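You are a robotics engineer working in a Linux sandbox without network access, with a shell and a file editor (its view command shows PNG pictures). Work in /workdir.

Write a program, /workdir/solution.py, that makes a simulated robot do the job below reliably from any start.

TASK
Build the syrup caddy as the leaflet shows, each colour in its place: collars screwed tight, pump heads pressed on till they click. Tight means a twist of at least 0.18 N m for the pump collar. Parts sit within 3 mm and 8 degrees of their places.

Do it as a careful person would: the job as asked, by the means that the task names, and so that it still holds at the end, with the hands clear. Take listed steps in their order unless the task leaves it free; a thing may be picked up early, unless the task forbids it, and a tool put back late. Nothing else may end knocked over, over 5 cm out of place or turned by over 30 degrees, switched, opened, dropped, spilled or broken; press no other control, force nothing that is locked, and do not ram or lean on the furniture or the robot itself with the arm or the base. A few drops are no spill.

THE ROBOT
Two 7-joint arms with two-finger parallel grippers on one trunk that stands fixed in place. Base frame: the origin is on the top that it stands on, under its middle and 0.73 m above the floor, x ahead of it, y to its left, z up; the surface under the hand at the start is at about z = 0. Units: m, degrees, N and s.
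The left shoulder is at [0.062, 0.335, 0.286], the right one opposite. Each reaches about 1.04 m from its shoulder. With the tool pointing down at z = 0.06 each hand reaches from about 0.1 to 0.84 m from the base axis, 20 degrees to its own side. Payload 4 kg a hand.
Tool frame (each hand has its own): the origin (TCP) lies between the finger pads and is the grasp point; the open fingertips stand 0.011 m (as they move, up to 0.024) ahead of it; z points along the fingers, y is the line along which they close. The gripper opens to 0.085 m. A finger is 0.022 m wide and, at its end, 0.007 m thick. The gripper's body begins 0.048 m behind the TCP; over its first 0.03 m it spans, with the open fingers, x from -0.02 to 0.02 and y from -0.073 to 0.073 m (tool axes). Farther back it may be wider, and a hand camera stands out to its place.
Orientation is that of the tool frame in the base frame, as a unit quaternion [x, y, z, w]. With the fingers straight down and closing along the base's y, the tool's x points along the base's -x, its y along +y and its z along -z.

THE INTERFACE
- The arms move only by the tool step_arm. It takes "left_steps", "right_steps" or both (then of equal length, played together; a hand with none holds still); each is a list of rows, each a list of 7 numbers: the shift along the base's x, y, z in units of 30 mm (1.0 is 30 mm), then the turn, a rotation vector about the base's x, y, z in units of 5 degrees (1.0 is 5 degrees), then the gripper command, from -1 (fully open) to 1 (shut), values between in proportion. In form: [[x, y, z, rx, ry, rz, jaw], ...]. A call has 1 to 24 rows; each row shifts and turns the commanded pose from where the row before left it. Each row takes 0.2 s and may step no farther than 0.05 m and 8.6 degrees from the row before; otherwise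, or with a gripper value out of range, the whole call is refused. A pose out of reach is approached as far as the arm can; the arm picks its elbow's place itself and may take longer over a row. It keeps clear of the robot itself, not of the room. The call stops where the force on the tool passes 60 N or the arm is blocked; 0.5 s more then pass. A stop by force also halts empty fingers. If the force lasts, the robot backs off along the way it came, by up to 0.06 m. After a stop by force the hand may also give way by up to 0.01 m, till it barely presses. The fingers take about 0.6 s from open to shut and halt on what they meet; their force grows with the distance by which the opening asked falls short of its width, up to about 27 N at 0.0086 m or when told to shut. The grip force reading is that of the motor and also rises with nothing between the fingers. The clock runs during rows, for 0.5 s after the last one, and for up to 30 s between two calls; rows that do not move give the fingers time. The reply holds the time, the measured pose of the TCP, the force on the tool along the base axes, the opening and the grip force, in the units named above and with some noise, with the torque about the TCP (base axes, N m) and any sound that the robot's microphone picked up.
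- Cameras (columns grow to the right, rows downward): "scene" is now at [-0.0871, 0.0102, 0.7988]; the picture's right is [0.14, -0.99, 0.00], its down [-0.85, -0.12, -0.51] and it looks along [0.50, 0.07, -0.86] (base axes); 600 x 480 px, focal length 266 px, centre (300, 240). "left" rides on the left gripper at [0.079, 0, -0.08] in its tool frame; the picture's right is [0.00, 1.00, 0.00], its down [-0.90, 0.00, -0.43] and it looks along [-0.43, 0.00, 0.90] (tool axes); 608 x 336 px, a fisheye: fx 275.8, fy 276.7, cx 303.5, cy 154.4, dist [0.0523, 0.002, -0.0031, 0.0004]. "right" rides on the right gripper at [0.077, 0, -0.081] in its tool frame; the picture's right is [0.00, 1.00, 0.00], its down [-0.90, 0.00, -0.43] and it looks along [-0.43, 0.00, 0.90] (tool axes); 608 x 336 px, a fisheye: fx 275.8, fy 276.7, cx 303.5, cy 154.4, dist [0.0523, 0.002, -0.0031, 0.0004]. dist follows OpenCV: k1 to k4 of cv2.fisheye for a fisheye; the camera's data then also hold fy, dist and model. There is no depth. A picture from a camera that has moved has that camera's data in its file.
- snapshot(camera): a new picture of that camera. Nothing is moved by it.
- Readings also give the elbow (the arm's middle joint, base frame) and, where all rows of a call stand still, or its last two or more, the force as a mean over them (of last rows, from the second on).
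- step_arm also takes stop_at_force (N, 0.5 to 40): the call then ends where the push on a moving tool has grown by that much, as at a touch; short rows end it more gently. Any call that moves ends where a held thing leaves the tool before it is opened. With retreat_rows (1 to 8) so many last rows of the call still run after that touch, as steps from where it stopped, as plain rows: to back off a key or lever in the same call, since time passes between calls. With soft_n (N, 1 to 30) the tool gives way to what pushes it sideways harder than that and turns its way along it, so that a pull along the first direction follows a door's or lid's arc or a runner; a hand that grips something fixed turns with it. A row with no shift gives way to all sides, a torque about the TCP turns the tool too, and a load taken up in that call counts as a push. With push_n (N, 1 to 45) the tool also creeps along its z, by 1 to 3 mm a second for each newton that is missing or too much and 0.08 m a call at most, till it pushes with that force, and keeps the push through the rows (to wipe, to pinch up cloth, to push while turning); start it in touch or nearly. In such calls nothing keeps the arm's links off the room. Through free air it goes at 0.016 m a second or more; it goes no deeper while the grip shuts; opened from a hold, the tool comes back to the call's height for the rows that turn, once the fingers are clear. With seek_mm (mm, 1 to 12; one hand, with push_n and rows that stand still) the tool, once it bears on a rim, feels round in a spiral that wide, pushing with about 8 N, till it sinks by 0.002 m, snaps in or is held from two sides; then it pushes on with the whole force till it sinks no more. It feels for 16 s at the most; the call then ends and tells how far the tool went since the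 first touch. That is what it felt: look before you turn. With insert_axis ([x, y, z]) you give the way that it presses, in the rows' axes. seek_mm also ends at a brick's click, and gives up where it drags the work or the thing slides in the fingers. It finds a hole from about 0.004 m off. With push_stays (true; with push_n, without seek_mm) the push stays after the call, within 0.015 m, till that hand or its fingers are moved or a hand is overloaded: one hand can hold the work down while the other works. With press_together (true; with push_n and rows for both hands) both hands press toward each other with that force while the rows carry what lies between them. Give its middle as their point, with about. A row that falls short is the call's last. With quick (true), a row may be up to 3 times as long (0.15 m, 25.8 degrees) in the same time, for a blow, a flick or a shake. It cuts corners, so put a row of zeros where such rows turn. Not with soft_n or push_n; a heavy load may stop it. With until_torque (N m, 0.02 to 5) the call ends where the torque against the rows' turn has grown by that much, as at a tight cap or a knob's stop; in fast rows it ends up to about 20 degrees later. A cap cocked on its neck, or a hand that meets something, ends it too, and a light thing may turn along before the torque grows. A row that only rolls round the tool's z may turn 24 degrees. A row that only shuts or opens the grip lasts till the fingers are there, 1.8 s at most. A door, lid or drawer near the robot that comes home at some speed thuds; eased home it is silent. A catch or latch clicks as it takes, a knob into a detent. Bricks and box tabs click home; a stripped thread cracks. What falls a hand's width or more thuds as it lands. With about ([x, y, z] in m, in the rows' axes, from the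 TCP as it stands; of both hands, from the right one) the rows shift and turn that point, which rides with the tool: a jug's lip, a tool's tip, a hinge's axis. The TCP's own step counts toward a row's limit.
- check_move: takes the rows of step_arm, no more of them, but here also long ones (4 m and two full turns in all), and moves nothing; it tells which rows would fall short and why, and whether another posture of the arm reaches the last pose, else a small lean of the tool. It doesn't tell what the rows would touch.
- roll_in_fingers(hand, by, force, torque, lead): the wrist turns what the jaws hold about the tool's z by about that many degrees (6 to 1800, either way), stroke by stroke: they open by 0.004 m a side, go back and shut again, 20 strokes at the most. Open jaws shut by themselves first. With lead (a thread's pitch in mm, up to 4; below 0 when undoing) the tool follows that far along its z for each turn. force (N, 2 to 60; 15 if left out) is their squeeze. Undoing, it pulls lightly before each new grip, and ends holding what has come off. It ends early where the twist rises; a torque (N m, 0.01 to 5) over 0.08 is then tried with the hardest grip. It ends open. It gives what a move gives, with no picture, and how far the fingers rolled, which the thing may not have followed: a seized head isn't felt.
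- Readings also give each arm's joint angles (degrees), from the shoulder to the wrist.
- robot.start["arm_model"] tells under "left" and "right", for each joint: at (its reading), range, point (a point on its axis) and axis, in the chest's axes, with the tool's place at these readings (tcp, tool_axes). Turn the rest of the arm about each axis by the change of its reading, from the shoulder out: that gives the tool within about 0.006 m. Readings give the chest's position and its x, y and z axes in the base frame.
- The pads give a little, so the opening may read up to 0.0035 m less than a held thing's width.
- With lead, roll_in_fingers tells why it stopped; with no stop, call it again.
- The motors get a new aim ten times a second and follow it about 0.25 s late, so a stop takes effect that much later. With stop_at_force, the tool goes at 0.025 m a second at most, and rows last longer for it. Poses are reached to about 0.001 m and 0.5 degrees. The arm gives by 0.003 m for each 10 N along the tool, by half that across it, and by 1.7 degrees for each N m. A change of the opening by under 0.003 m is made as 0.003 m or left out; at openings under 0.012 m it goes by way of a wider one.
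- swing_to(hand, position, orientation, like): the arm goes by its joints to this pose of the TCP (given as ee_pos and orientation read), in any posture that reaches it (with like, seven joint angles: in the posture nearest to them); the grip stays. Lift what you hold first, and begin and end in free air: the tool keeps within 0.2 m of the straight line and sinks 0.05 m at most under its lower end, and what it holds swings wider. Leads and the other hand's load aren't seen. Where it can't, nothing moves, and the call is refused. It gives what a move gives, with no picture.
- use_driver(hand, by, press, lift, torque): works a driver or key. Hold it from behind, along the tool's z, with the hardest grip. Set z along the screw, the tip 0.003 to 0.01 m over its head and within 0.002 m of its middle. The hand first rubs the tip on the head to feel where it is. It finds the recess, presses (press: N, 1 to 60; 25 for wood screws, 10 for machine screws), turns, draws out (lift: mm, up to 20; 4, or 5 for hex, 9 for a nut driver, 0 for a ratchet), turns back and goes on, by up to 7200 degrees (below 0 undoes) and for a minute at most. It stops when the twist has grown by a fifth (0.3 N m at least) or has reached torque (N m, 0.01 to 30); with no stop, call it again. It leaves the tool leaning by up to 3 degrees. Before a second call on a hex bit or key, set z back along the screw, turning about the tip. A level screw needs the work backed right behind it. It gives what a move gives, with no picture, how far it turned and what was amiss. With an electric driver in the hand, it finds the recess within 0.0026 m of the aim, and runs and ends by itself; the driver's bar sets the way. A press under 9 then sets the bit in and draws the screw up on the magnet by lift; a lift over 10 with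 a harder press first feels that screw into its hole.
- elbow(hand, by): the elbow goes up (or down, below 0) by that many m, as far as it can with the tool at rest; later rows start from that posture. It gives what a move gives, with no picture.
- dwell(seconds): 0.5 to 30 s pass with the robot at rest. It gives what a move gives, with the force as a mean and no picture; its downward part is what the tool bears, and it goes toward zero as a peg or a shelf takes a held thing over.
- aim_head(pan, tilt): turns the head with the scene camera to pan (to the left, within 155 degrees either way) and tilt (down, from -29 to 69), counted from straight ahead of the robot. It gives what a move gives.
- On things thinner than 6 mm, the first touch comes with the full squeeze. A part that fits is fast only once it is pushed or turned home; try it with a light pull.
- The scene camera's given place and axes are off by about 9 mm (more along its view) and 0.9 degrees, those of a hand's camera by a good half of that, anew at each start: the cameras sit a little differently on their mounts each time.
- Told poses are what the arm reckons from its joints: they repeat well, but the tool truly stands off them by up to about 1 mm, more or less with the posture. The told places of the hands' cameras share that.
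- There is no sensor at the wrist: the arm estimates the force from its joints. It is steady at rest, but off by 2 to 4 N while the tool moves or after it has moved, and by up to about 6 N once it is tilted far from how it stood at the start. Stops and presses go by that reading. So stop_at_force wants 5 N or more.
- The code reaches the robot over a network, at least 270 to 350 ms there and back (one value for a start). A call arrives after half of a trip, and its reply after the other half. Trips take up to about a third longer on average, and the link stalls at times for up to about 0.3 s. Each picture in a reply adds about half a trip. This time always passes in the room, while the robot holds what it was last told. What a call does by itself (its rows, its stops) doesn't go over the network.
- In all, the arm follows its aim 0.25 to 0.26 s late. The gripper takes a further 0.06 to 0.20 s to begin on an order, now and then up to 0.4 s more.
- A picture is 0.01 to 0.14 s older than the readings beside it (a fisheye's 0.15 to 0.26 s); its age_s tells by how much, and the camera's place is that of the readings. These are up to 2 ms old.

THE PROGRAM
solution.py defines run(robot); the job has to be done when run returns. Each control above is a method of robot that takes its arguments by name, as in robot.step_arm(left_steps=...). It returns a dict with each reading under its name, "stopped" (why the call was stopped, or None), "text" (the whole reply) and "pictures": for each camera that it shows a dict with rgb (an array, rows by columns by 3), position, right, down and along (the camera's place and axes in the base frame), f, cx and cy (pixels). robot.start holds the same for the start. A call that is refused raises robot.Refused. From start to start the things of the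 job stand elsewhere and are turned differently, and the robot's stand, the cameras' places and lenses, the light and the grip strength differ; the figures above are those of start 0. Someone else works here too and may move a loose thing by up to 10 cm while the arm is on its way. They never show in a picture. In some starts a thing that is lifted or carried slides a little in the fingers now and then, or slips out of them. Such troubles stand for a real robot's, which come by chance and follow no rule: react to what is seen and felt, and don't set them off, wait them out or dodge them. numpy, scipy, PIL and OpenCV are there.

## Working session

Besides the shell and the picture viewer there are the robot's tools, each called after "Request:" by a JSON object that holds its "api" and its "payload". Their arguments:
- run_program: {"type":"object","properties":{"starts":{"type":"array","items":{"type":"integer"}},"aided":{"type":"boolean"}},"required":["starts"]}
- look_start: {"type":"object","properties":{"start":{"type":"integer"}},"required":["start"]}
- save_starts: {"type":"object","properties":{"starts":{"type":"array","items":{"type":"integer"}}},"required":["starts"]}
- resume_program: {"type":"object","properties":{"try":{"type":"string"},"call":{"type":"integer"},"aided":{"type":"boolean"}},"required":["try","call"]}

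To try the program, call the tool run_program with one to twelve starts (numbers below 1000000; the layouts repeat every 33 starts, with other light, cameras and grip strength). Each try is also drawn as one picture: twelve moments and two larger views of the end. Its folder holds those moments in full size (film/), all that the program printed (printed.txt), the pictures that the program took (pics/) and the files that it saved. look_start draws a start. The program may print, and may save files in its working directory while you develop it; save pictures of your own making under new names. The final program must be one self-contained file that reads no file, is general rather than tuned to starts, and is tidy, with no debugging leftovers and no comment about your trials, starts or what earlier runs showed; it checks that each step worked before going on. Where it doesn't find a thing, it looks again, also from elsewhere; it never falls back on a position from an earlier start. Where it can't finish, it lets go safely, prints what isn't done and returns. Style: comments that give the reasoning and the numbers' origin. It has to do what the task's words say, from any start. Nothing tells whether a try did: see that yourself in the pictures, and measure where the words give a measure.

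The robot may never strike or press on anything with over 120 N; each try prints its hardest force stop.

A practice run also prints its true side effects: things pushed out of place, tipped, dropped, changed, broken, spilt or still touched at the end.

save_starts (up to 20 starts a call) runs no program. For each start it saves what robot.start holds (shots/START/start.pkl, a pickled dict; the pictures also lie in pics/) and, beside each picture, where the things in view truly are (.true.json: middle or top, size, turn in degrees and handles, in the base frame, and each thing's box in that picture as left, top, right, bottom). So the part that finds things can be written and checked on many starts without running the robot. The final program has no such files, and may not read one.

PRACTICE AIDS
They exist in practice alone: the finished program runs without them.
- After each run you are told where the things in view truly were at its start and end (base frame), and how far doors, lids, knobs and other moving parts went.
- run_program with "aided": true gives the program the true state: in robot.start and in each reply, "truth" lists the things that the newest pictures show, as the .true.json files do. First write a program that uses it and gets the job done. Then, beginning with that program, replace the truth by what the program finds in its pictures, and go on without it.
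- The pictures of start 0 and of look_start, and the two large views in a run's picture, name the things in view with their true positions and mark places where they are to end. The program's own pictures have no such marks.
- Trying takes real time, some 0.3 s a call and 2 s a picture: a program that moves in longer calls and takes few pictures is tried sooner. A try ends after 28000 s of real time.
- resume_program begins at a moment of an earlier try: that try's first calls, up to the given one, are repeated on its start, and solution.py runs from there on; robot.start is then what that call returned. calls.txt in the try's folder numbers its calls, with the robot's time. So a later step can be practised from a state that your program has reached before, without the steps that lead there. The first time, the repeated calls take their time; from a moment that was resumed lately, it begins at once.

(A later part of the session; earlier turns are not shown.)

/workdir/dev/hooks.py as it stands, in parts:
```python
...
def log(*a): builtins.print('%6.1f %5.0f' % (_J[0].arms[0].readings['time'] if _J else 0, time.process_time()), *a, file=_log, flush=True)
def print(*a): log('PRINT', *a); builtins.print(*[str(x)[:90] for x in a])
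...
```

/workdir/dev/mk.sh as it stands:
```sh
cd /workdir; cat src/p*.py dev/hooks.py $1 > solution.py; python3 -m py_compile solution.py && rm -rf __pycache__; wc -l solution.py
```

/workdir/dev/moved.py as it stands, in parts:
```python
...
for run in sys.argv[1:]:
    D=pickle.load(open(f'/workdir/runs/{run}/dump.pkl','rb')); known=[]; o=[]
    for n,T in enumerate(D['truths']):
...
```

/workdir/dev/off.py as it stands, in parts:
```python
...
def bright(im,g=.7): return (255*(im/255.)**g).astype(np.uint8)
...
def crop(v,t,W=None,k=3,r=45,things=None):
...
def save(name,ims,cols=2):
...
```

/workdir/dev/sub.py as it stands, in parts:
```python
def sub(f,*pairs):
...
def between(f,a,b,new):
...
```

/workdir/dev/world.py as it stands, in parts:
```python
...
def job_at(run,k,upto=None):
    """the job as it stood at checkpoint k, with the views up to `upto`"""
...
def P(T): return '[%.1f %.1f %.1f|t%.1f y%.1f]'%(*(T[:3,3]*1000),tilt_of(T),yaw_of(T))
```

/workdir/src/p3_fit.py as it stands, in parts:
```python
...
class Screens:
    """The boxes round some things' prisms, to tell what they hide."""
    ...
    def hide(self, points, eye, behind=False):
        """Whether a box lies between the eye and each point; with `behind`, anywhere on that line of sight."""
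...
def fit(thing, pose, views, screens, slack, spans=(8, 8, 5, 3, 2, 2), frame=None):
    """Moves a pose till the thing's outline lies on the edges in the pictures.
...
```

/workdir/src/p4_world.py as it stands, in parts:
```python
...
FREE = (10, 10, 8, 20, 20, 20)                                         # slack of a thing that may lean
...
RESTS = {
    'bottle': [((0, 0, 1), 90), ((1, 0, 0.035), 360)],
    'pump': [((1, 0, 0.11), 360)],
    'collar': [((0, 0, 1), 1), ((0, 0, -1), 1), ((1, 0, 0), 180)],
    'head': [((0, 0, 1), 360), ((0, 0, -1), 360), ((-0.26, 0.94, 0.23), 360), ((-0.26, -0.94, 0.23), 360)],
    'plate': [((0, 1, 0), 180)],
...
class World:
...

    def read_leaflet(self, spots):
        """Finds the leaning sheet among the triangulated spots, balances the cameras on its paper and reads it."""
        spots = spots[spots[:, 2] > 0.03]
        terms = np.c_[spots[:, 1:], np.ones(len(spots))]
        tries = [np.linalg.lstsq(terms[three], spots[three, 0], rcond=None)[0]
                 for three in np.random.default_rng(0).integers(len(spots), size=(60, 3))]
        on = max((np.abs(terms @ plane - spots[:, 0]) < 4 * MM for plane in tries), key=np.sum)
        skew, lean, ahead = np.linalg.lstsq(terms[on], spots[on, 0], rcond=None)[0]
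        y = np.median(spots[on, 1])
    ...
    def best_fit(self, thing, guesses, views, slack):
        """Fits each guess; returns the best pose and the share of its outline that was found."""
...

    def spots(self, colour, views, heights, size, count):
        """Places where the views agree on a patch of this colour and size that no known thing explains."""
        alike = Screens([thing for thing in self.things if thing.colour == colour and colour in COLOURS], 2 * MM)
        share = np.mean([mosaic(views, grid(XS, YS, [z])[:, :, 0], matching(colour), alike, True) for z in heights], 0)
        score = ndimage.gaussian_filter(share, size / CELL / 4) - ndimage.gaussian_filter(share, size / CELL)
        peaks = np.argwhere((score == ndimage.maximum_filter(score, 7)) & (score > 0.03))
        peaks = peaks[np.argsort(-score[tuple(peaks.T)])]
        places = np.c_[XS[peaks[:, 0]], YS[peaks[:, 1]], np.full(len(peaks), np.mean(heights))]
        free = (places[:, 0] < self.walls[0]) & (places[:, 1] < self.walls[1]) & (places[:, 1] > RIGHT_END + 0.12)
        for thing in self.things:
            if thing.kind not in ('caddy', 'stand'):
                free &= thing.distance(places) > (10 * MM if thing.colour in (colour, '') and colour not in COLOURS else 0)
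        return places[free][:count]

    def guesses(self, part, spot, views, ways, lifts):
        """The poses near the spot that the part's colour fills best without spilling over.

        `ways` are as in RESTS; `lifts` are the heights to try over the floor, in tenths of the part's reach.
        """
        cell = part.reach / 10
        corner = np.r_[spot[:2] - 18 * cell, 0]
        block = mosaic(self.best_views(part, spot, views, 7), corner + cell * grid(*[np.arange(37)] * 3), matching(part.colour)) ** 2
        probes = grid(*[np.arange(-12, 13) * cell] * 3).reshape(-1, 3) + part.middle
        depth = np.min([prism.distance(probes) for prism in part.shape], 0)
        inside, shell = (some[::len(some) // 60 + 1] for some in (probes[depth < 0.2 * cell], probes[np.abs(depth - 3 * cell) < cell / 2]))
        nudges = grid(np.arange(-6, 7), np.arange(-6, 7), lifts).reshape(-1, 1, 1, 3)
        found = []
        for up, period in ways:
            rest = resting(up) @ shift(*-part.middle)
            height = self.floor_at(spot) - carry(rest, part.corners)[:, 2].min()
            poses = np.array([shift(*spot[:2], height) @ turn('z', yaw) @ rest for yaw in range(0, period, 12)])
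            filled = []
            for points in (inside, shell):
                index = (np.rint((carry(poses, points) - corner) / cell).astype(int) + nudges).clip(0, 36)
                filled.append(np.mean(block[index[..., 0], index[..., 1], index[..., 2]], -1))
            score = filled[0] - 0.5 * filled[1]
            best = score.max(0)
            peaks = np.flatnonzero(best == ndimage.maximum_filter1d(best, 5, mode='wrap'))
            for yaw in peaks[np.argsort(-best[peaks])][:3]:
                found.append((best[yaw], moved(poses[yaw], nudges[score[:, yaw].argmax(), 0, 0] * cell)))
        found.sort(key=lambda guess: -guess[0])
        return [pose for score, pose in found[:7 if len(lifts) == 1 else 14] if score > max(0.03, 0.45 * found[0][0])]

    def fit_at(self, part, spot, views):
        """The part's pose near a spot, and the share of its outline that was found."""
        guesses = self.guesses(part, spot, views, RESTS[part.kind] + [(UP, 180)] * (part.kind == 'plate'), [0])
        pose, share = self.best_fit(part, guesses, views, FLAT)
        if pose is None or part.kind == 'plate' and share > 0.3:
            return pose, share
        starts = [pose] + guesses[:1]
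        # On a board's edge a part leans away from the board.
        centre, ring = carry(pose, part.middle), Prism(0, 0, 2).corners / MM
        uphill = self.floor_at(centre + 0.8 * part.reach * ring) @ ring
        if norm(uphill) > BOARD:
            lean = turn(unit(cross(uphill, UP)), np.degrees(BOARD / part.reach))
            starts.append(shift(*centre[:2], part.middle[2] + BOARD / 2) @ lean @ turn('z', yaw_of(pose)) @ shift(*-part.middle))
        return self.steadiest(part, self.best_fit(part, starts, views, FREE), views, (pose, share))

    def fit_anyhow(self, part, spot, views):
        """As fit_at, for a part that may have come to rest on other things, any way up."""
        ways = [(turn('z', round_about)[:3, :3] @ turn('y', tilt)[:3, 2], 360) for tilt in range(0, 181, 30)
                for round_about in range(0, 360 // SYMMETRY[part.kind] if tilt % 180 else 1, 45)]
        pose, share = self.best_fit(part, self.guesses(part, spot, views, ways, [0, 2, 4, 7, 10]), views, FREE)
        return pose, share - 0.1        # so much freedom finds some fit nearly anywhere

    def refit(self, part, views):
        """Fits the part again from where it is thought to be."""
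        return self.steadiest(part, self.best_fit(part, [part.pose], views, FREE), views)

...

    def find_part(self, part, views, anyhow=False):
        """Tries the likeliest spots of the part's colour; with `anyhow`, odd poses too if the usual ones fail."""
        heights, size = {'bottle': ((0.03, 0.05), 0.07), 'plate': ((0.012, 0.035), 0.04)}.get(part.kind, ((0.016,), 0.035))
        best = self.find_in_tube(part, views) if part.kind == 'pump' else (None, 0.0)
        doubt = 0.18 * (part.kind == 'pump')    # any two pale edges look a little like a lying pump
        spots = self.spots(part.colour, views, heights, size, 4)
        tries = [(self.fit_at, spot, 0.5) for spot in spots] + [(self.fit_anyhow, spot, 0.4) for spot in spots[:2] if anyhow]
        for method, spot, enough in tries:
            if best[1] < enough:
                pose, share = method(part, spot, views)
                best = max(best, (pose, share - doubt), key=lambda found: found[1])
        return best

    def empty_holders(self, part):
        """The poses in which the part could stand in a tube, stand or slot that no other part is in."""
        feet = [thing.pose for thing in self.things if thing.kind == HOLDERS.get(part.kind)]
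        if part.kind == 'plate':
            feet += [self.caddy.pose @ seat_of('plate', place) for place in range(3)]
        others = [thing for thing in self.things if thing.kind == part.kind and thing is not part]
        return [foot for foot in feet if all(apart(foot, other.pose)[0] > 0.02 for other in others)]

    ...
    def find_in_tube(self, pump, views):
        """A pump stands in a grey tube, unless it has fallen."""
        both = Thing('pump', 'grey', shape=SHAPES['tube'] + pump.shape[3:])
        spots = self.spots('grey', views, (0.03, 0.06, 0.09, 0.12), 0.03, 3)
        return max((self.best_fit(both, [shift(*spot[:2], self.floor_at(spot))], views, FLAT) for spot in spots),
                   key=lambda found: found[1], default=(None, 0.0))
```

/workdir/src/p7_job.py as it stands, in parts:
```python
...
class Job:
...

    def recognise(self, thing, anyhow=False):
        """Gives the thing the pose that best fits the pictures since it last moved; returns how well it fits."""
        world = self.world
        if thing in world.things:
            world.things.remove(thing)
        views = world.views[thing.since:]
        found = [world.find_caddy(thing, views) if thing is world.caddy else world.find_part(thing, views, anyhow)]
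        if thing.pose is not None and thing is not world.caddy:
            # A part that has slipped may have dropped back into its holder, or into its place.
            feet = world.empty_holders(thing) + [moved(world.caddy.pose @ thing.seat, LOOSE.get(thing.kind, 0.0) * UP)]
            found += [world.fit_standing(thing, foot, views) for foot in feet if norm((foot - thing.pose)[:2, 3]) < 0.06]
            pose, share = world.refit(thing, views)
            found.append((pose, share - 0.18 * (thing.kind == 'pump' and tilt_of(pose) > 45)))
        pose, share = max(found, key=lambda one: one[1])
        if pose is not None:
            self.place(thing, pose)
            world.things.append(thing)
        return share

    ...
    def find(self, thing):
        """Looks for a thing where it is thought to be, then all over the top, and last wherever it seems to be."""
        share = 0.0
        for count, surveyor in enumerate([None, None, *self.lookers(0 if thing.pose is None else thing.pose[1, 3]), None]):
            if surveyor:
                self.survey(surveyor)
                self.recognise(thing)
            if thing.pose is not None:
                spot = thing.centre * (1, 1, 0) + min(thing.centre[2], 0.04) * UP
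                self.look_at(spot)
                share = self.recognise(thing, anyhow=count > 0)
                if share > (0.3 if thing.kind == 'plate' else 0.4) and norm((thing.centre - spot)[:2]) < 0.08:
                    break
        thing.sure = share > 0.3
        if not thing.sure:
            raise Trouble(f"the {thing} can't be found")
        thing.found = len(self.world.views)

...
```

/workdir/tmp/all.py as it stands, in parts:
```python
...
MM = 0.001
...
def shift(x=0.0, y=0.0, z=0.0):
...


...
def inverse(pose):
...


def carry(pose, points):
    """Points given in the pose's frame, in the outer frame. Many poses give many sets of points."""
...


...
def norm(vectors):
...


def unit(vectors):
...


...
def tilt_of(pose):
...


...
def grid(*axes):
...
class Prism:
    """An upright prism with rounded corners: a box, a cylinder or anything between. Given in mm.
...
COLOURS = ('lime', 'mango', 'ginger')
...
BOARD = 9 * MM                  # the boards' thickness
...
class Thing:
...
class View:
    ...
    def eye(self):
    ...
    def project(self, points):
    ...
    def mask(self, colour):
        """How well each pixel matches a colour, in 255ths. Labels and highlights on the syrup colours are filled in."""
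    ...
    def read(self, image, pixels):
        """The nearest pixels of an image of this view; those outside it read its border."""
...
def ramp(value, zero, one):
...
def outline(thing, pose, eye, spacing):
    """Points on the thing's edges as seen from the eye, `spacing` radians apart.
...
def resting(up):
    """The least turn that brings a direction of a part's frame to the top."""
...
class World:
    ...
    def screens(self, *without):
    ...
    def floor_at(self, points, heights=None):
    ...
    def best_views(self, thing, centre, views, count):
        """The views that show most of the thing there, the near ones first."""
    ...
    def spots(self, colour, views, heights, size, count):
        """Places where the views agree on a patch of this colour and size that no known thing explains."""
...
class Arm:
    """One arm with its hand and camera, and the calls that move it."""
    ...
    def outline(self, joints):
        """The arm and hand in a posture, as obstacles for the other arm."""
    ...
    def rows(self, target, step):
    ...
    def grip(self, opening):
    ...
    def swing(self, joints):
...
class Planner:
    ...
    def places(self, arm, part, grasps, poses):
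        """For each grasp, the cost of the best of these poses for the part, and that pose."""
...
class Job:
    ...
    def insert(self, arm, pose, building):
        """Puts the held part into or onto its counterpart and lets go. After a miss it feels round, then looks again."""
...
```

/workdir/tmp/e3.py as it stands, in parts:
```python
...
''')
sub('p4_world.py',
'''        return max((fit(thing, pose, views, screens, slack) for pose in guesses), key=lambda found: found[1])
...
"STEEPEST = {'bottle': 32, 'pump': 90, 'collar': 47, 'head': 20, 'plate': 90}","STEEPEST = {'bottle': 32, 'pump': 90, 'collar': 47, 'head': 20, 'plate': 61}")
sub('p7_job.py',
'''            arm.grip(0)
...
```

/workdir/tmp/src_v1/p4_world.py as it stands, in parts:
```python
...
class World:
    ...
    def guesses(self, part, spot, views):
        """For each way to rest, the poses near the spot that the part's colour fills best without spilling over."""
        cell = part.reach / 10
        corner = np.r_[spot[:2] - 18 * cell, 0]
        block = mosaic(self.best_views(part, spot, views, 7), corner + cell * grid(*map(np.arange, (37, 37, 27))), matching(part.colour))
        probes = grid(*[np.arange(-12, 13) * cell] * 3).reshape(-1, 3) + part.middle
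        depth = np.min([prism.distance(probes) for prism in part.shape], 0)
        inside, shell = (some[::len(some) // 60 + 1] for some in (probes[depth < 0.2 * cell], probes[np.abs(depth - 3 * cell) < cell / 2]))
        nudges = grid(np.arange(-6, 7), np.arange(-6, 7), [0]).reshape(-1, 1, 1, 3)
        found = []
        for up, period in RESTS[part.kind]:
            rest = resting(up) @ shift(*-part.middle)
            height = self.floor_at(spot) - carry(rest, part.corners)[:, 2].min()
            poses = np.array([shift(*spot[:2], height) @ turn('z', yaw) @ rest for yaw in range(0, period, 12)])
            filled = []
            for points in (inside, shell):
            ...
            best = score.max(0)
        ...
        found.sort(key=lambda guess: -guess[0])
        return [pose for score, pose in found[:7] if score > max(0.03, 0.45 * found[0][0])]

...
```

```bash
cd /workdir; cp -r src tmp/src_v3; cat >> src/p3_fit.py <<'E'


@functools.cache
def skin_of(kind):
    """160 points spread evenly over a kind's surface, and their normals, as long as the area that each stands for."""
    part = Thing(kind, pose=shift())
    cell = part.reach / 30
    points = part.middle + cell * grid(*[np.arange(-30, 31)] * 3).reshape(-1, 3)
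    points = points[np.abs(part.distance(points)) < cell / 2]
    chosen, gaps = [], np.full(len(points), np.inf)
    while len(chosen) < 160:
        chosen.append(points[gaps.argmax()])
        gaps = np.minimum(gaps, norm(points - chosen[-1]))
    chosen = np.array(chosen)
    normals = unit(part.distance(chosen[:, None] + cell * np.eye(3)) - part.distance(chosen[:, None] - cell * np.eye(3)))
    return chosen, normals * len(points) * cell ** 2 / len(chosen)


class Patches:
    """The patches of a part's colour that some views show round a spot. They rate many poses at once, edges aside."""

    def __init__(self, part, spot, views, screens, alike):
        self.part, self.cell, self.sheets = part, part.reach / 20, []
        for view in views:
            frame = shift(*view.eye) @ inverse(resting(spot - view.eye))
            across = np.arange(-44, 45) * self.cell
            points = carry(frame, grid(across, across, [norm(spot - view.eye)]).reshape(-1, 3))
            pixels = view.project(points)
            match, clear = view.read(view.mask(part.colour), pixels) / 255, view.read(view.clear, pixels)
            # The colour tells nothing where a known thing has it too, and its lack little where the part may be hidden.
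            pro = clear * match * ~alike.hide(points, view.eye, True)
            contra = clear * (1 - match) * (1 - 0.8 * screens.hide(points, view.eye))
            self.sheets.append((inverse(frame), norm(spot - view.eye), np.stack([pro, contra], 1).reshape(89, 89, 2)))

    def overlap(self, poses, blur=0.5):
        """For each pose, the area that its silhouettes and the patches have in common, over that of both together."""
        points, normals = skin_of(self.part.kind)
        common, both = 0, 1e-9
        for frame, distance, sheet in self.sheets:
            seen = frame @ poses
            local = carry(seen, points)
            cells = np.rint(local[..., :2] * (distance / self.cell / local[..., 2:]) + 44).astype(int).clip(0, 88)
            areas = np.maximum(-np.sum((normals @ seen[:, :3, :3].swapaxes(1, 2)) * local, -1) / distance, 0)
            pro, contra = np.einsum('ijk,ij->ki', cv2.GaussianBlur(sheet, (0, 0), blur)[cells[..., 0], cells[..., 1]], areas)
            common, both = common + pro, both + contra + sheet[..., 0].sum() * self.cell ** 2
        return common / both

    def likeliest(self, spot, floor):
        """The poses that overlap best, the best first: random ones are bred in ever smaller steps."""
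        part, random = self.part, np.random.default_rng(0)
        poses = np.tile(shift(*spot), (1, 1, 1))
        for number, size in enumerate((1, 0.4, 0.3, 0.25, 0.2, 0.15, 0.12, 0.09, 0.06, 0.04, 0.03)):
            brood = np.repeat(poses[:, None], 20 if number else 2400, 1)
            steps = size * random.normal(size=(*brood.shape[:2], 6)) * (np.arange(brood.shape[1]) > 0)[:, None]
            brood[..., :3, 3] += 0.4 * part.reach * steps[..., :3]
            brood[..., :3, :3] = Rotation.from_rotvec((1 if number else 2) * steps[..., 3:].reshape(-1, 3)).as_matrix().reshape(*steps.shape[:2], 3, 3) @ brood[..., :3, :3]
            feet = brood.reshape(-1, 4, 4) @ shift(*-part.middle)
            sunk = (floor - carry(feet, skin_of(part.kind)[0][:30])[..., 2].min(1)).clip(0)
            scores = (self.overlap(feet, 0.5 + 6 * min(size, 0.5)) - 30 * sunk).reshape(brood.shape[:2])
            if number:
                brood, scores = brood[np.arange(len(brood)), scores.argmax(1)], scores.max(1)
            poses = brood.reshape(-1, 4, 4)[np.argsort(-scores.ravel())[:48 - 4 * number]]
        return poses @ shift(*-part.middle)
E
cat > tmp/t1.py <<'E'
import sys; sys.path.insert(0,'/workdir/dev')
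from world import *
ims=[]
for upto in (131,134,143):
    j,D=job_at('015_start46',16,upto); W=j.world; p=part(j,'plate','mango'); W.things.remove(p); V=W.views[128:]
    sp=W.spots('mango',V,(0.012,0.035),0.04,4); print(upto,(sp*1000).round().tolist())
    for s in sp[:3]:
        t=time.time(); vs=W.best_views(p,s,V,6); scr=W.screens(p)
        pa=Patches(p,s,vs,scr,Screens([x for x in W.things if x.colour==p.colour],2*MM))
        poses=pa.likeliest(s,W.floor_at(s)); ov=pa.overlap(poses)
        pose,sh=max((fit(p,q,vs,scr,(3,3,3,8,8,8),(3,3,2,2)) for q in poses[:3]),key=lambda x:x[1])
        p.pose=poses[0]; print('  ',(p.centre*1000).round(),P(poses[0]),ov[:8].round(2),end=' -> ')
        p.pose=pose; print((p.centre*1000).round(),P(pose),round(sh,2),pa.overlap(pose[None]).round(2),round(time.time()-t,1))
        if norm(p.centre-(.336,-.084,.04))<.03:
            for v in W.best_views(p,p.centre,V,4): ims.append(crop(v,p,W,k=3,r=40))
save('a',ims,6)
E
OMP_NUM_THREADS=1 python3 tmp/t1.py
```

```text
131 [[350.0, -95.0, 24.0], [245.0, 205.0, 24.0], [685.0, 280.0, 24.0], [250.0, 135.0, 24.0]]
   [344. -97.  34.] [350.8 -90.5 18.7|t30.0 y-92.8] [0.62 0.63 0.61 0.62 0.62 0.6  0.61 0.59] -> [342. -96.  38.] [334.8 -98.9 54.7|t155.3 y84.6] 0.56 [0.55] 0.6
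   [246. 232.  30.] [253.8 225.4 15.3|t34.8 y76.2] [0.4  0.39 0.36 0.37 0.36 0.35 0.35 0.36] -> [242. 222.  39.] [239.1 238.5 45.7|t110.4 y43.2] 0.85 [0.06] 0.2Traceback (most recent call last):
  File "/workdir/tmp/t1.py", line 12, in <module>
    p.pose=poses[0]; print('  ',(p.centre*1000).round(),P(poses[0]),ov[:8].round(2),end=' -> ')
                                                                    ~~^^^^
TypeError: 'float' object is not subscriptable
```

```bash
cd /workdir; cat > tmp/t1.py <<'E'
import sys; sys.path.insert(0,'/workdir/dev')
from world import *
ims=[]
for upto in (131,134,143):
    j,D=job_at('015_start46',16,upto); W=j.world; p=part(j,'plate','mango'); W.things.remove(p); V=W.views[128:]
    sp=W.spots('mango',V,(0.012,0.035),0.04,4); print(upto,(sp*1000).round().tolist())
    for s in sp[:3]:
        t=time.time(); vs=W.best_views(p,s,V,6); scr=W.screens(p)
        if not vs: continue
        pa=Patches(p,s,vs,scr,Screens([x for x in W.things if x.colour==p.colour],2*MM))
        poses=pa.likeliest(s,W.floor_at(s)); ov=pa.overlap(poses)
        pose,sh=max((fit(p,q,vs,scr,(3,3,3,8,8,8),(3,3,2,2)) for q in poses[:3]),key=lambda x:x[1])
        p.pose=poses[0]; print('  ',(p.centre*1000).round(),P(poses[0]),ov[:4].round(2),end=' -> ')
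        p.pose=pose; print((p.centre*1000).round(),P(pose),round(sh,2),pa.overlap(pose[None]).round(2),round(time.time()-t,1))
        if norm(p.centre-(.336,-.084,.04))<.03:
            for v,(fr,d,sh) in list(zip(vs,pa.sheets))+[(vs[0],pa.sheets[0])]*(6-len(vs)):
                a=np.arange(-44,44.1,1/3)*pa.cell; pts=carry(inverse(fr),grid(a,a,[d])[:,:,0]); im=bright(v.read(v.rgb,v.project(pts))).copy()
                big=cv2.resize(sh,im.shape[:2]); im[(big[...,0]>.3)&(big[...,0]<.7)]=(255,0,255); im[(big[...,0]+big[...,1]<.6)]//=2
                o=carry(fr,outline(p,poses[0],v.eye,.005)[0]); c=np.rint((o[:,:2]/o[:,2:]*d/pa.cell+44)*3).astype(int).clip(0,264); im[c[:,0],c[:,1]]=(0,255,255); ims.append(im)
save('a',ims,6)
E
OMP_NUM_THREADS=1 python3 tmp/t1.py
```

```text
131 [[350.0, -95.0, 24.0], [245.0, 205.0, 24.0], [685.0, 280.0, 24.0], [250.0, 135.0, 24.0]]
   [344. -97.  34.] [350.8 -90.5 18.7|t30.0 y-92.8] [0.62 0.63 0.61 0.62] -> [342. -96.  38.] [334.8 -98.9 54.7|t155.3 y84.6] 0.56 [0.55] 0.6
   [246. 232.  30.] [253.8 225.4 15.3|t34.8 y76.2] [0.4  0.39 0.36 0.37] -> [242. 222.  39.] [239.1 238.5 45.7|t110.4 y43.2] 0.85 [0.06] 0.2
134 [[350.0, -95.0, 24.0], [685.0, 280.0, 24.0], [290.0, -500.0, 24.0], [670.0, 240.0, 24.0]]
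   [346. -96.  29.] [345.2 -99.2 47.1|t169.7 y82.1] [0.4  0.38 0.38 0.38] -> [341. -99.  32.] [339.4 -102.5 49.2|t168.6 y83.2] 0.31 [0.32] 1.3
   [ 275. -498.   12.] [277.5 -514.3 5.1|t67.2 y-171.4] [0.35 0.32 0.3  0.32] -> [ 276. -499.   12.] [280.9 -514.8 4.2|t65.5 y16.0] 0.49 [0.25] 0.5
143 [[290.0, -495.0, 24.0], [345.0, -95.0, 24.0], [485.0, 130.0, 24.0], [240.0, -530.0, 24.0]]
   [ 284. -494.   15.] [281.2 -483.1 28.9|t140.9 y4.4] [0.41 0.39 0.38 0.36] -> [ 284. -491.   15.] [284.8 -479.2 28.2|t137.3 y-5.3] 0.6 [0.31] 1.2
   [336. -88.  47.] [336.1 -91.7 64.5|t168.7 y85.9] [0.35 0.34 0.33 0.32] -> [336. -88.  40.] [335.1 -94.9 56.9|t158.0 y89.2] 0.46 [0.27] 1.3
   [491. 132.  17.] [490.5 142.0 2.0|t32.3 y-2.7] [0.21 0.2  0.2  0.19] -> [487. 132.  16.] [486.8 143.3 2.1|t37.2 y0.6] 0.38 [0.18] 1.1
```

View /workdir/tmp/a.png

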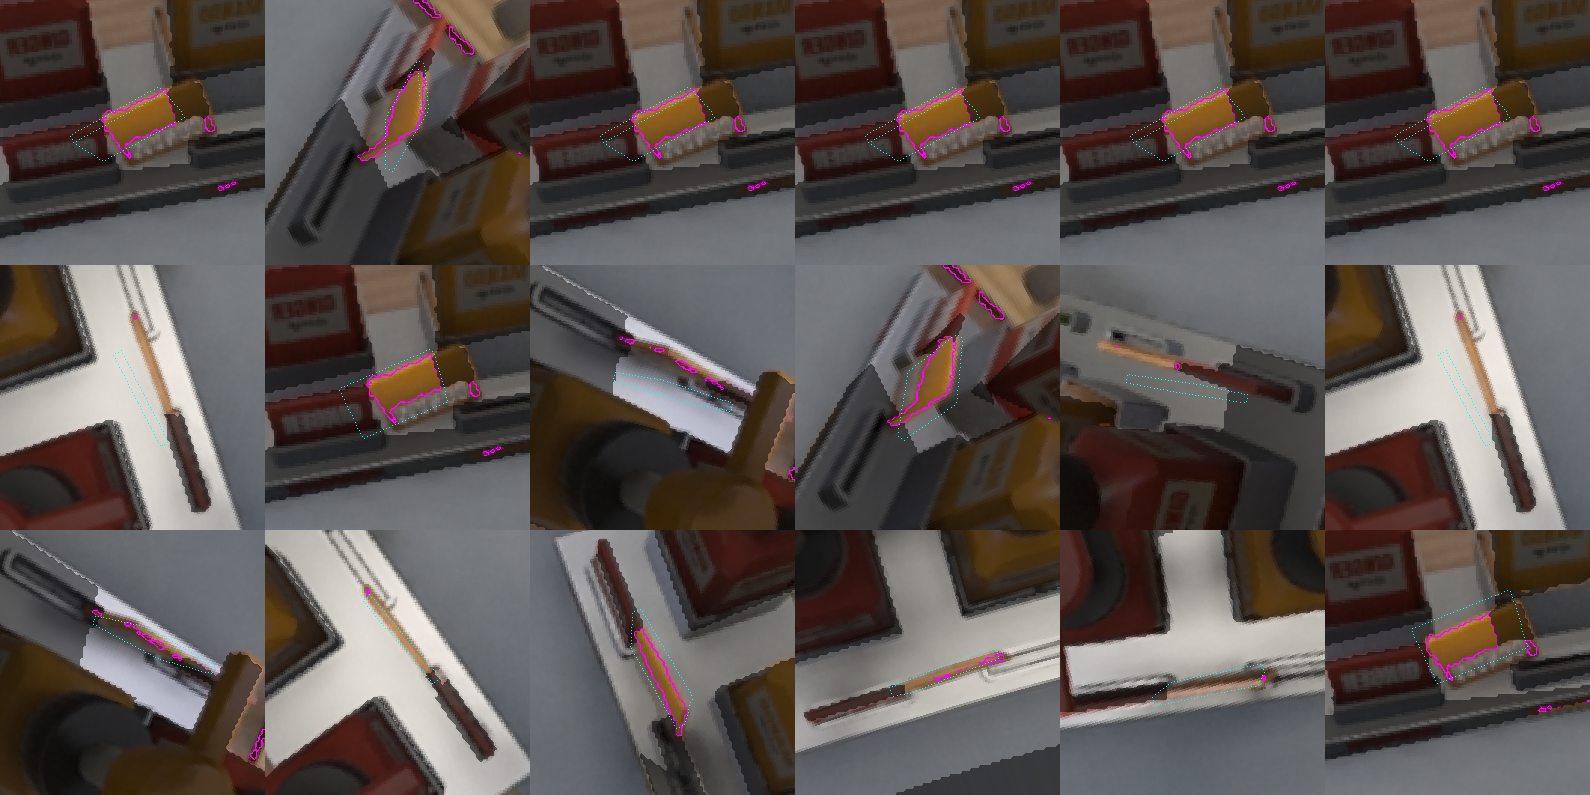

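```bash
cd /workdir; cat > tmp/e.py <<'E'
import sys; sys.path.insert(0,'/workdir/dev')
from sub import *
between('p4_world.py','    def fit_anyhow(','    def refit(','''    def fit_anyhow(self, part, spot, views):
        """As fit_at, for a part that may have come to rest on other things, any way up."""
        near = self.best_views(part, spot, views, 6)
        patches = Patches(part, spot, near, self.screens(part), self.alike(part))
        pose, share = self.best_fit(part, list(patches.likeliest(spot, self.floor_at(spot))) if near else [], views, FREE)
        # So much freedom finds some edges nearly anywhere; at least the colour has to be there.
        return pose, 0.0 if pose is None else share * ramp(patches.overlap(pose[None])[0], 0.05, 0.2) - 0.1

''')
sub('p4_world.py','''    def read_leaflet(self''','''    def alike(self, part):
        """The other things that show a part's syrup colour."""
        return Screens([thing for thing in self.things if thing is not part and thing.colour == part.colour and part.colour in COLOURS], 2 * MM)

    def read_leaflet(self''',
'''    def spots(self, colour, views, heights, size, count):
        """Places where the views agree on a patch of this colour and size that no known thing explains."""
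        alike = Screens([thing for thing in self.things if thing.colour == colour and colour in COLOURS], 2 * MM)
''','''    def spots(self, part, views, heights, size):
        """Places where the views agree on a patch of the part's colour and this size that no known thing explains."""
        colour, alike = part.colour, self.alike(part)
''','return places[free][:count]','return places[free]',
"spots = self.spots('grey', views, (0.03, 0.06, 0.09, 0.12), 0.03, 3)","spots = self.spots(both, views, (0.03, 0.06, 0.09, 0.12), 0.03)[:3]")
between('p4_world.py','    def find_part(','    def empty_holders(','''    def find_part(self, part, views, anyhow=False, near=None):
        """Tries the likeliest spots of the part's colour, if asked only those within 0.2 m of `near`.

        With `anyhow`, odd poses are tried too if the usual ones fail.
        """
        heights, size = {'bottle': ((0.03, 0.05), 0.07), 'plate': ((0.012, 0.035), 0.04)}.get(part.kind, ((0.016,), 0.035))
        best = self.find_in_tube(part, views) if part.kind == 'pump' else (None, 0.0)
        spots = [spot for spot in self.spots(part, views, heights, size) if near is None or norm((spot - near)[:2]) < 0.2][:4]
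        tries = [(self.fit_at, spot, 0.5) for spot in spots] + [(self.fit_anyhow, spot, 0.4) for spot in spots[:2] if anyhow]
        for method, spot, enough in tries:
            if best[1] < enough:
                pose, share = method(part, spot, views)
                # Any two pale edges look a little like a lying pump, and the cloth's folds like something of mango colour.
                on_cloth = self.floor_at(spot, self.bumps) > BOARD
                share -= 0.18 * (part.kind == 'pump') + 0.25 * (part.colour == 'mango' and on_cloth)
                best = max(best, (pose, share), key=lambda found: found[1])
        return best

''')
between('p4_world.py','    def guesses(','        cell = part.reach','''    def guesses(self, part, spot, views, ways):
        """The poses near the spot that the part's colour fills best without spilling over; `ways` are as in RESTS."""
''')
sub('p4_world.py','np.arange(-6, 7), lifts)','np.arange(-6, 7), [0])','found[:7 if len(lifts) == 1 else 14]','found[:7]',"(part.kind == 'plate'), [0])","(part.kind == 'plate'))")
sub('p7_job.py','def recognise(self, thing, anyhow=False):','def recognise(self, thing, anyhow=False, near=None):','world.find_part(thing, views, anyhow)]','world.find_part(thing, views, anyhow, near)]',
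'''        share = 0.0
        for count, surveyor''','''        share, last = 0.0, None if thing.pose is None else thing.centre
        for count, surveyor''','share = self.recognise(thing, anyhow=count > 0)','share = self.recognise(thing, True, last if count < 2 else None)')
E
python3 tmp/e.py; cat > dev/drop.py <<'E'


# ---- injected drops (development only) ----
_start = int(os.getcwd().split('start')[-1]); _rng = np.random.default_rng(_start + 7); _seen = set(); _plan = {}
def _prob(kind): return (1.0 if kind == 'plate' else 0) if _start % 2 == 0 else (0 if kind == 'plate' else 0.45)
_take = Job.take
def take(self, arm, part, grasp, tool):
    _take(self, arm, part, grasp, tool); _plan.pop(arm.name, None)
    if part not in _seen:
        _seen.add(part)
        if _rng.random() < _prob(part.kind): _plan[arm.name] = _rng.choice(['lift', 'swing', 'down'])
Job.take = take
_call2 = Arm.call
def call(self, control, **k):
    phase = _plan.get(self.name) if self.held is not None else None; key = self.name + '_steps'; rows = k.get(key, [])
    if phase == 'swing' and control == 'swing_to':
        mid = self.joints + _rng.uniform(.15, .9) * (np.radians(k['like']) - self.joints); _plan.pop(self.name); self.swing(mid); rows = [[0] * 7]
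    elif phase in ('lift', 'down') and len(rows) > 4 and rows[0][2] * (1 if phase == 'lift' else -1) > 0.1:
        _plan.pop(self.name); _call2(self, control, **{key: rows[:_rng.integers(2, len(rows) - 1)]})
    else: return _call2(self, control, **k)
    log('DROP', self.held, phase, P(self.held.pose)); jaw = 1 - 2 * (self.opening + .008) / .085
    _call2(self, 'step_arm', **{key: [[*_rng.normal(size=2) * .1, 0, 0, 0, 0, jaw]] * 3}); self.grip(0)
    return _call2(self, control, **k) if False else dict(stopped='recaught')
Arm.call = call
E
cat > tmp/t1.py <<'E'
import sys; sys.path.insert(0,'/workdir/dev')
from world import *
for upto in (131,134,143):
    j,D=job_at('015_start46',16,upto); W=j.world; p=part(j,'plate','mango'); p.since=128; t=time.time()
    sh=j.recognise(p,True,p.centre if upto<140 else None); print(upto,(p.centre*1000).round(),P(p.pose),round(sh,2),round(time.time()-t,1))
E
OMP_NUM_THREADS=1 python3 tmp/t1.py; sed -i 's/heights, size, 4)/heights, size)/' tmp/s5.py; sh tmp/two.sh tmp/s5.py | grep -v " med "; sh dev/mk.sh dev/drop.py
```

```text
131 [ 360. -205.   17.] [360.1 -210.4 -0.1|t18.0 y-2.4] 0.8 1.1
134 [335. -83.  41.] [335.6 -87.4 58.4|t164.5 y89.1] 0.48 2.6
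143 [ 284. -500.    8.] [281.7 -487.5 20.9|t136.6 y2.5] 0.52 4.2
0 19.4 
1 18.7 
2 19.0 
4 22.2 mango plate e[3. 2. 0.] dy8 tilt 0/0 sh0.46
5 20.6 mango plate e[3. 3. 0.] dy20 tilt 0/0 sh0.35
6 18.7 
8 15.9 
11 28.1 mango bottle e[-37.  23.   1.] dy0 tilt 88/88 sh0.32
12 18.3 
13 19.0 mango head e[ 1. -1.  1.] dy1 tilt 13/0 sh0.74 | mango plate e[6. 3. 0.] dy19 tilt 0/0 sh0.38
15 17.6 mango plate e[0. 3. 0.] dy8 tilt 0/0 sh0.45
20 18.0 
24 22.7 ginger head e[ 2. -1. -2.] dy-8 tilt 77/0 sh0.54
27 17.5 ginger bottle e[-5.  4.  1.] dy0 tilt 0/0 sh0.58
29 19.8 mango bottle e[-0. -1.  4.] dy0 tilt 21/44 sh0.26
30 20.3 ginger head e[ 4.  9. -0.] dy-51 tilt 0/0 sh0.52 | mango plate e[ 2. -1.  0.] dy9 tilt 0/0 sh0.47
2229 solution.py
```

```bash
cd /workdir; cat > tmp/e.py <<'E'
import sys; sys.path.insert(0,'/workdir/dev')
from sub import *
between('p4_world.py','    def fit_anyhow(','    def refit(','''    def patches(self, part, spot, views):
        return Patches(part, spot, self.best_views(part, spot, views, 6), self.screens(part), self.alike(part))

    def fit_anyhow(self, part, spot, views):
        """As fit_at, for a part that may have come to rest on other things, any way up."""
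        pose, share = self.best_fit(part, list(self.patches(part, spot, views).likeliest(spot, self.floor_at(spot))), views, FREE)
        return pose, share - 0.1        # so much freedom finds some edges nearly anywhere

    def doubted(self, part, pose, share, views):
        """A fit's share, less what chance may have added to it."""
        if pose is None:
            return pose, share
        centre = carry(pose, part.middle)
        overlap = self.patches(part, centre, views).overlap(pose[None])[0]
        on_cloth = self.floor_at(centre + Prism(0, 0, 60).corners, self.bumps).max() > BOARD
        # Any two pale edges look a little like a lying pump, and the cloth's folds like something of mango colour.
        share -= 0.18 * (part.kind == 'pump' and tilt_of(pose) > 45) + 0.25 * (part.colour == 'mango' and on_cloth)
        return pose, share * (ramp(overlap, 0.05, 0.2) if part.colour in COLOURS else 1)

''')
between('p4_world.py','''                pose, share = method(part, spot, views)''','        return best','''                best = max(best, self.doubted(part, *method(part, spot, views), views), key=lambda found: found[1])
''')
sub('p7_job.py','''            pose, share = world.refit(thing, views)
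            found.append((pose, share - 0.18 * (thing.kind == 'pump' and tilt_of(pose) > 45)))
''','''            found.append(world.doubted(thing, *world.refit(thing, views), views))
''')
sub('p3_fit.py','common, both = 0, 1e-9','common, both = np.zeros(len(poses)), 1e-9')
E
python3 tmp/e.py; OMP_NUM_THREADS=1 python3 tmp/t1.py
cat > tmp/s6.py <<'E'
import sys; sys.path.insert(0,'/workdir/dev')
from world import *
O={}
for run in sorted(os.listdir('/workdir/runs')):
    if run[:3] in('015','016'):
        j,D=job_at(run,0); W=j.world
        for p in j.parts: O.setdefault((p.kind,p.colour),[]).append(W.patches(p,p.centre,W.views[p.since:]).overlap(p.pose[None])[0])
for k in sorted(O): a=np.sort(O[k]); print(k,a[:5].round(2),np.median(a).round(2))
E
OMP_NUM_THREADS=1 python3 tmp/s6.py
```

```text
131 [342. -98.  37.] [335.9 -100.1 53.1|t157.1 y82.5] 0.47 2.7
134 [335. -83.  41.] [335.6 -87.4 58.4|t164.5 y89.1] 0.48 3.0
143 [336. -83.  41.] [335.5 -87.3 58.2|t164.9 y88.8] 0.45 6.7
('bottle', 'ginger') [0.75 0.75 0.79 0.81 0.81] 0.85
('bottle', 'lime') [0.75 0.75 0.76 0.76 0.77] 0.81
('bottle', 'mango') [0.57 0.6  0.63 0.64 0.7 ] 0.78
('collar', 'black') [0.35 0.35 0.39 0.4  0.41] 0.55
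('head', 'ginger') [0.82 1.04 1.1  1.11 1.11] 1.14
('head', 'lime') [0.98 1.04 1.05 1.09 1.09] 1.15
('head', 'mango') [0.67 0.73 0.75 0.79 0.87] 1.11
('plate', 'ginger') [0.48 0.48 0.5  0.5  0.5 ] 0.54
('plate', 'lime') [0.43 0.44 0.47 0.47 0.48] 0.51
('plate', 'mango') [0.22 0.27 0.32 0.33 0.34] 0.38
('pump', 'white') [0.03 0.03 0.03 0.04 0.04] 0.06
```

```bash
cd /workdir; sh dev/mk.sh dev/drop.py
```

```text
2235 solution.py
```

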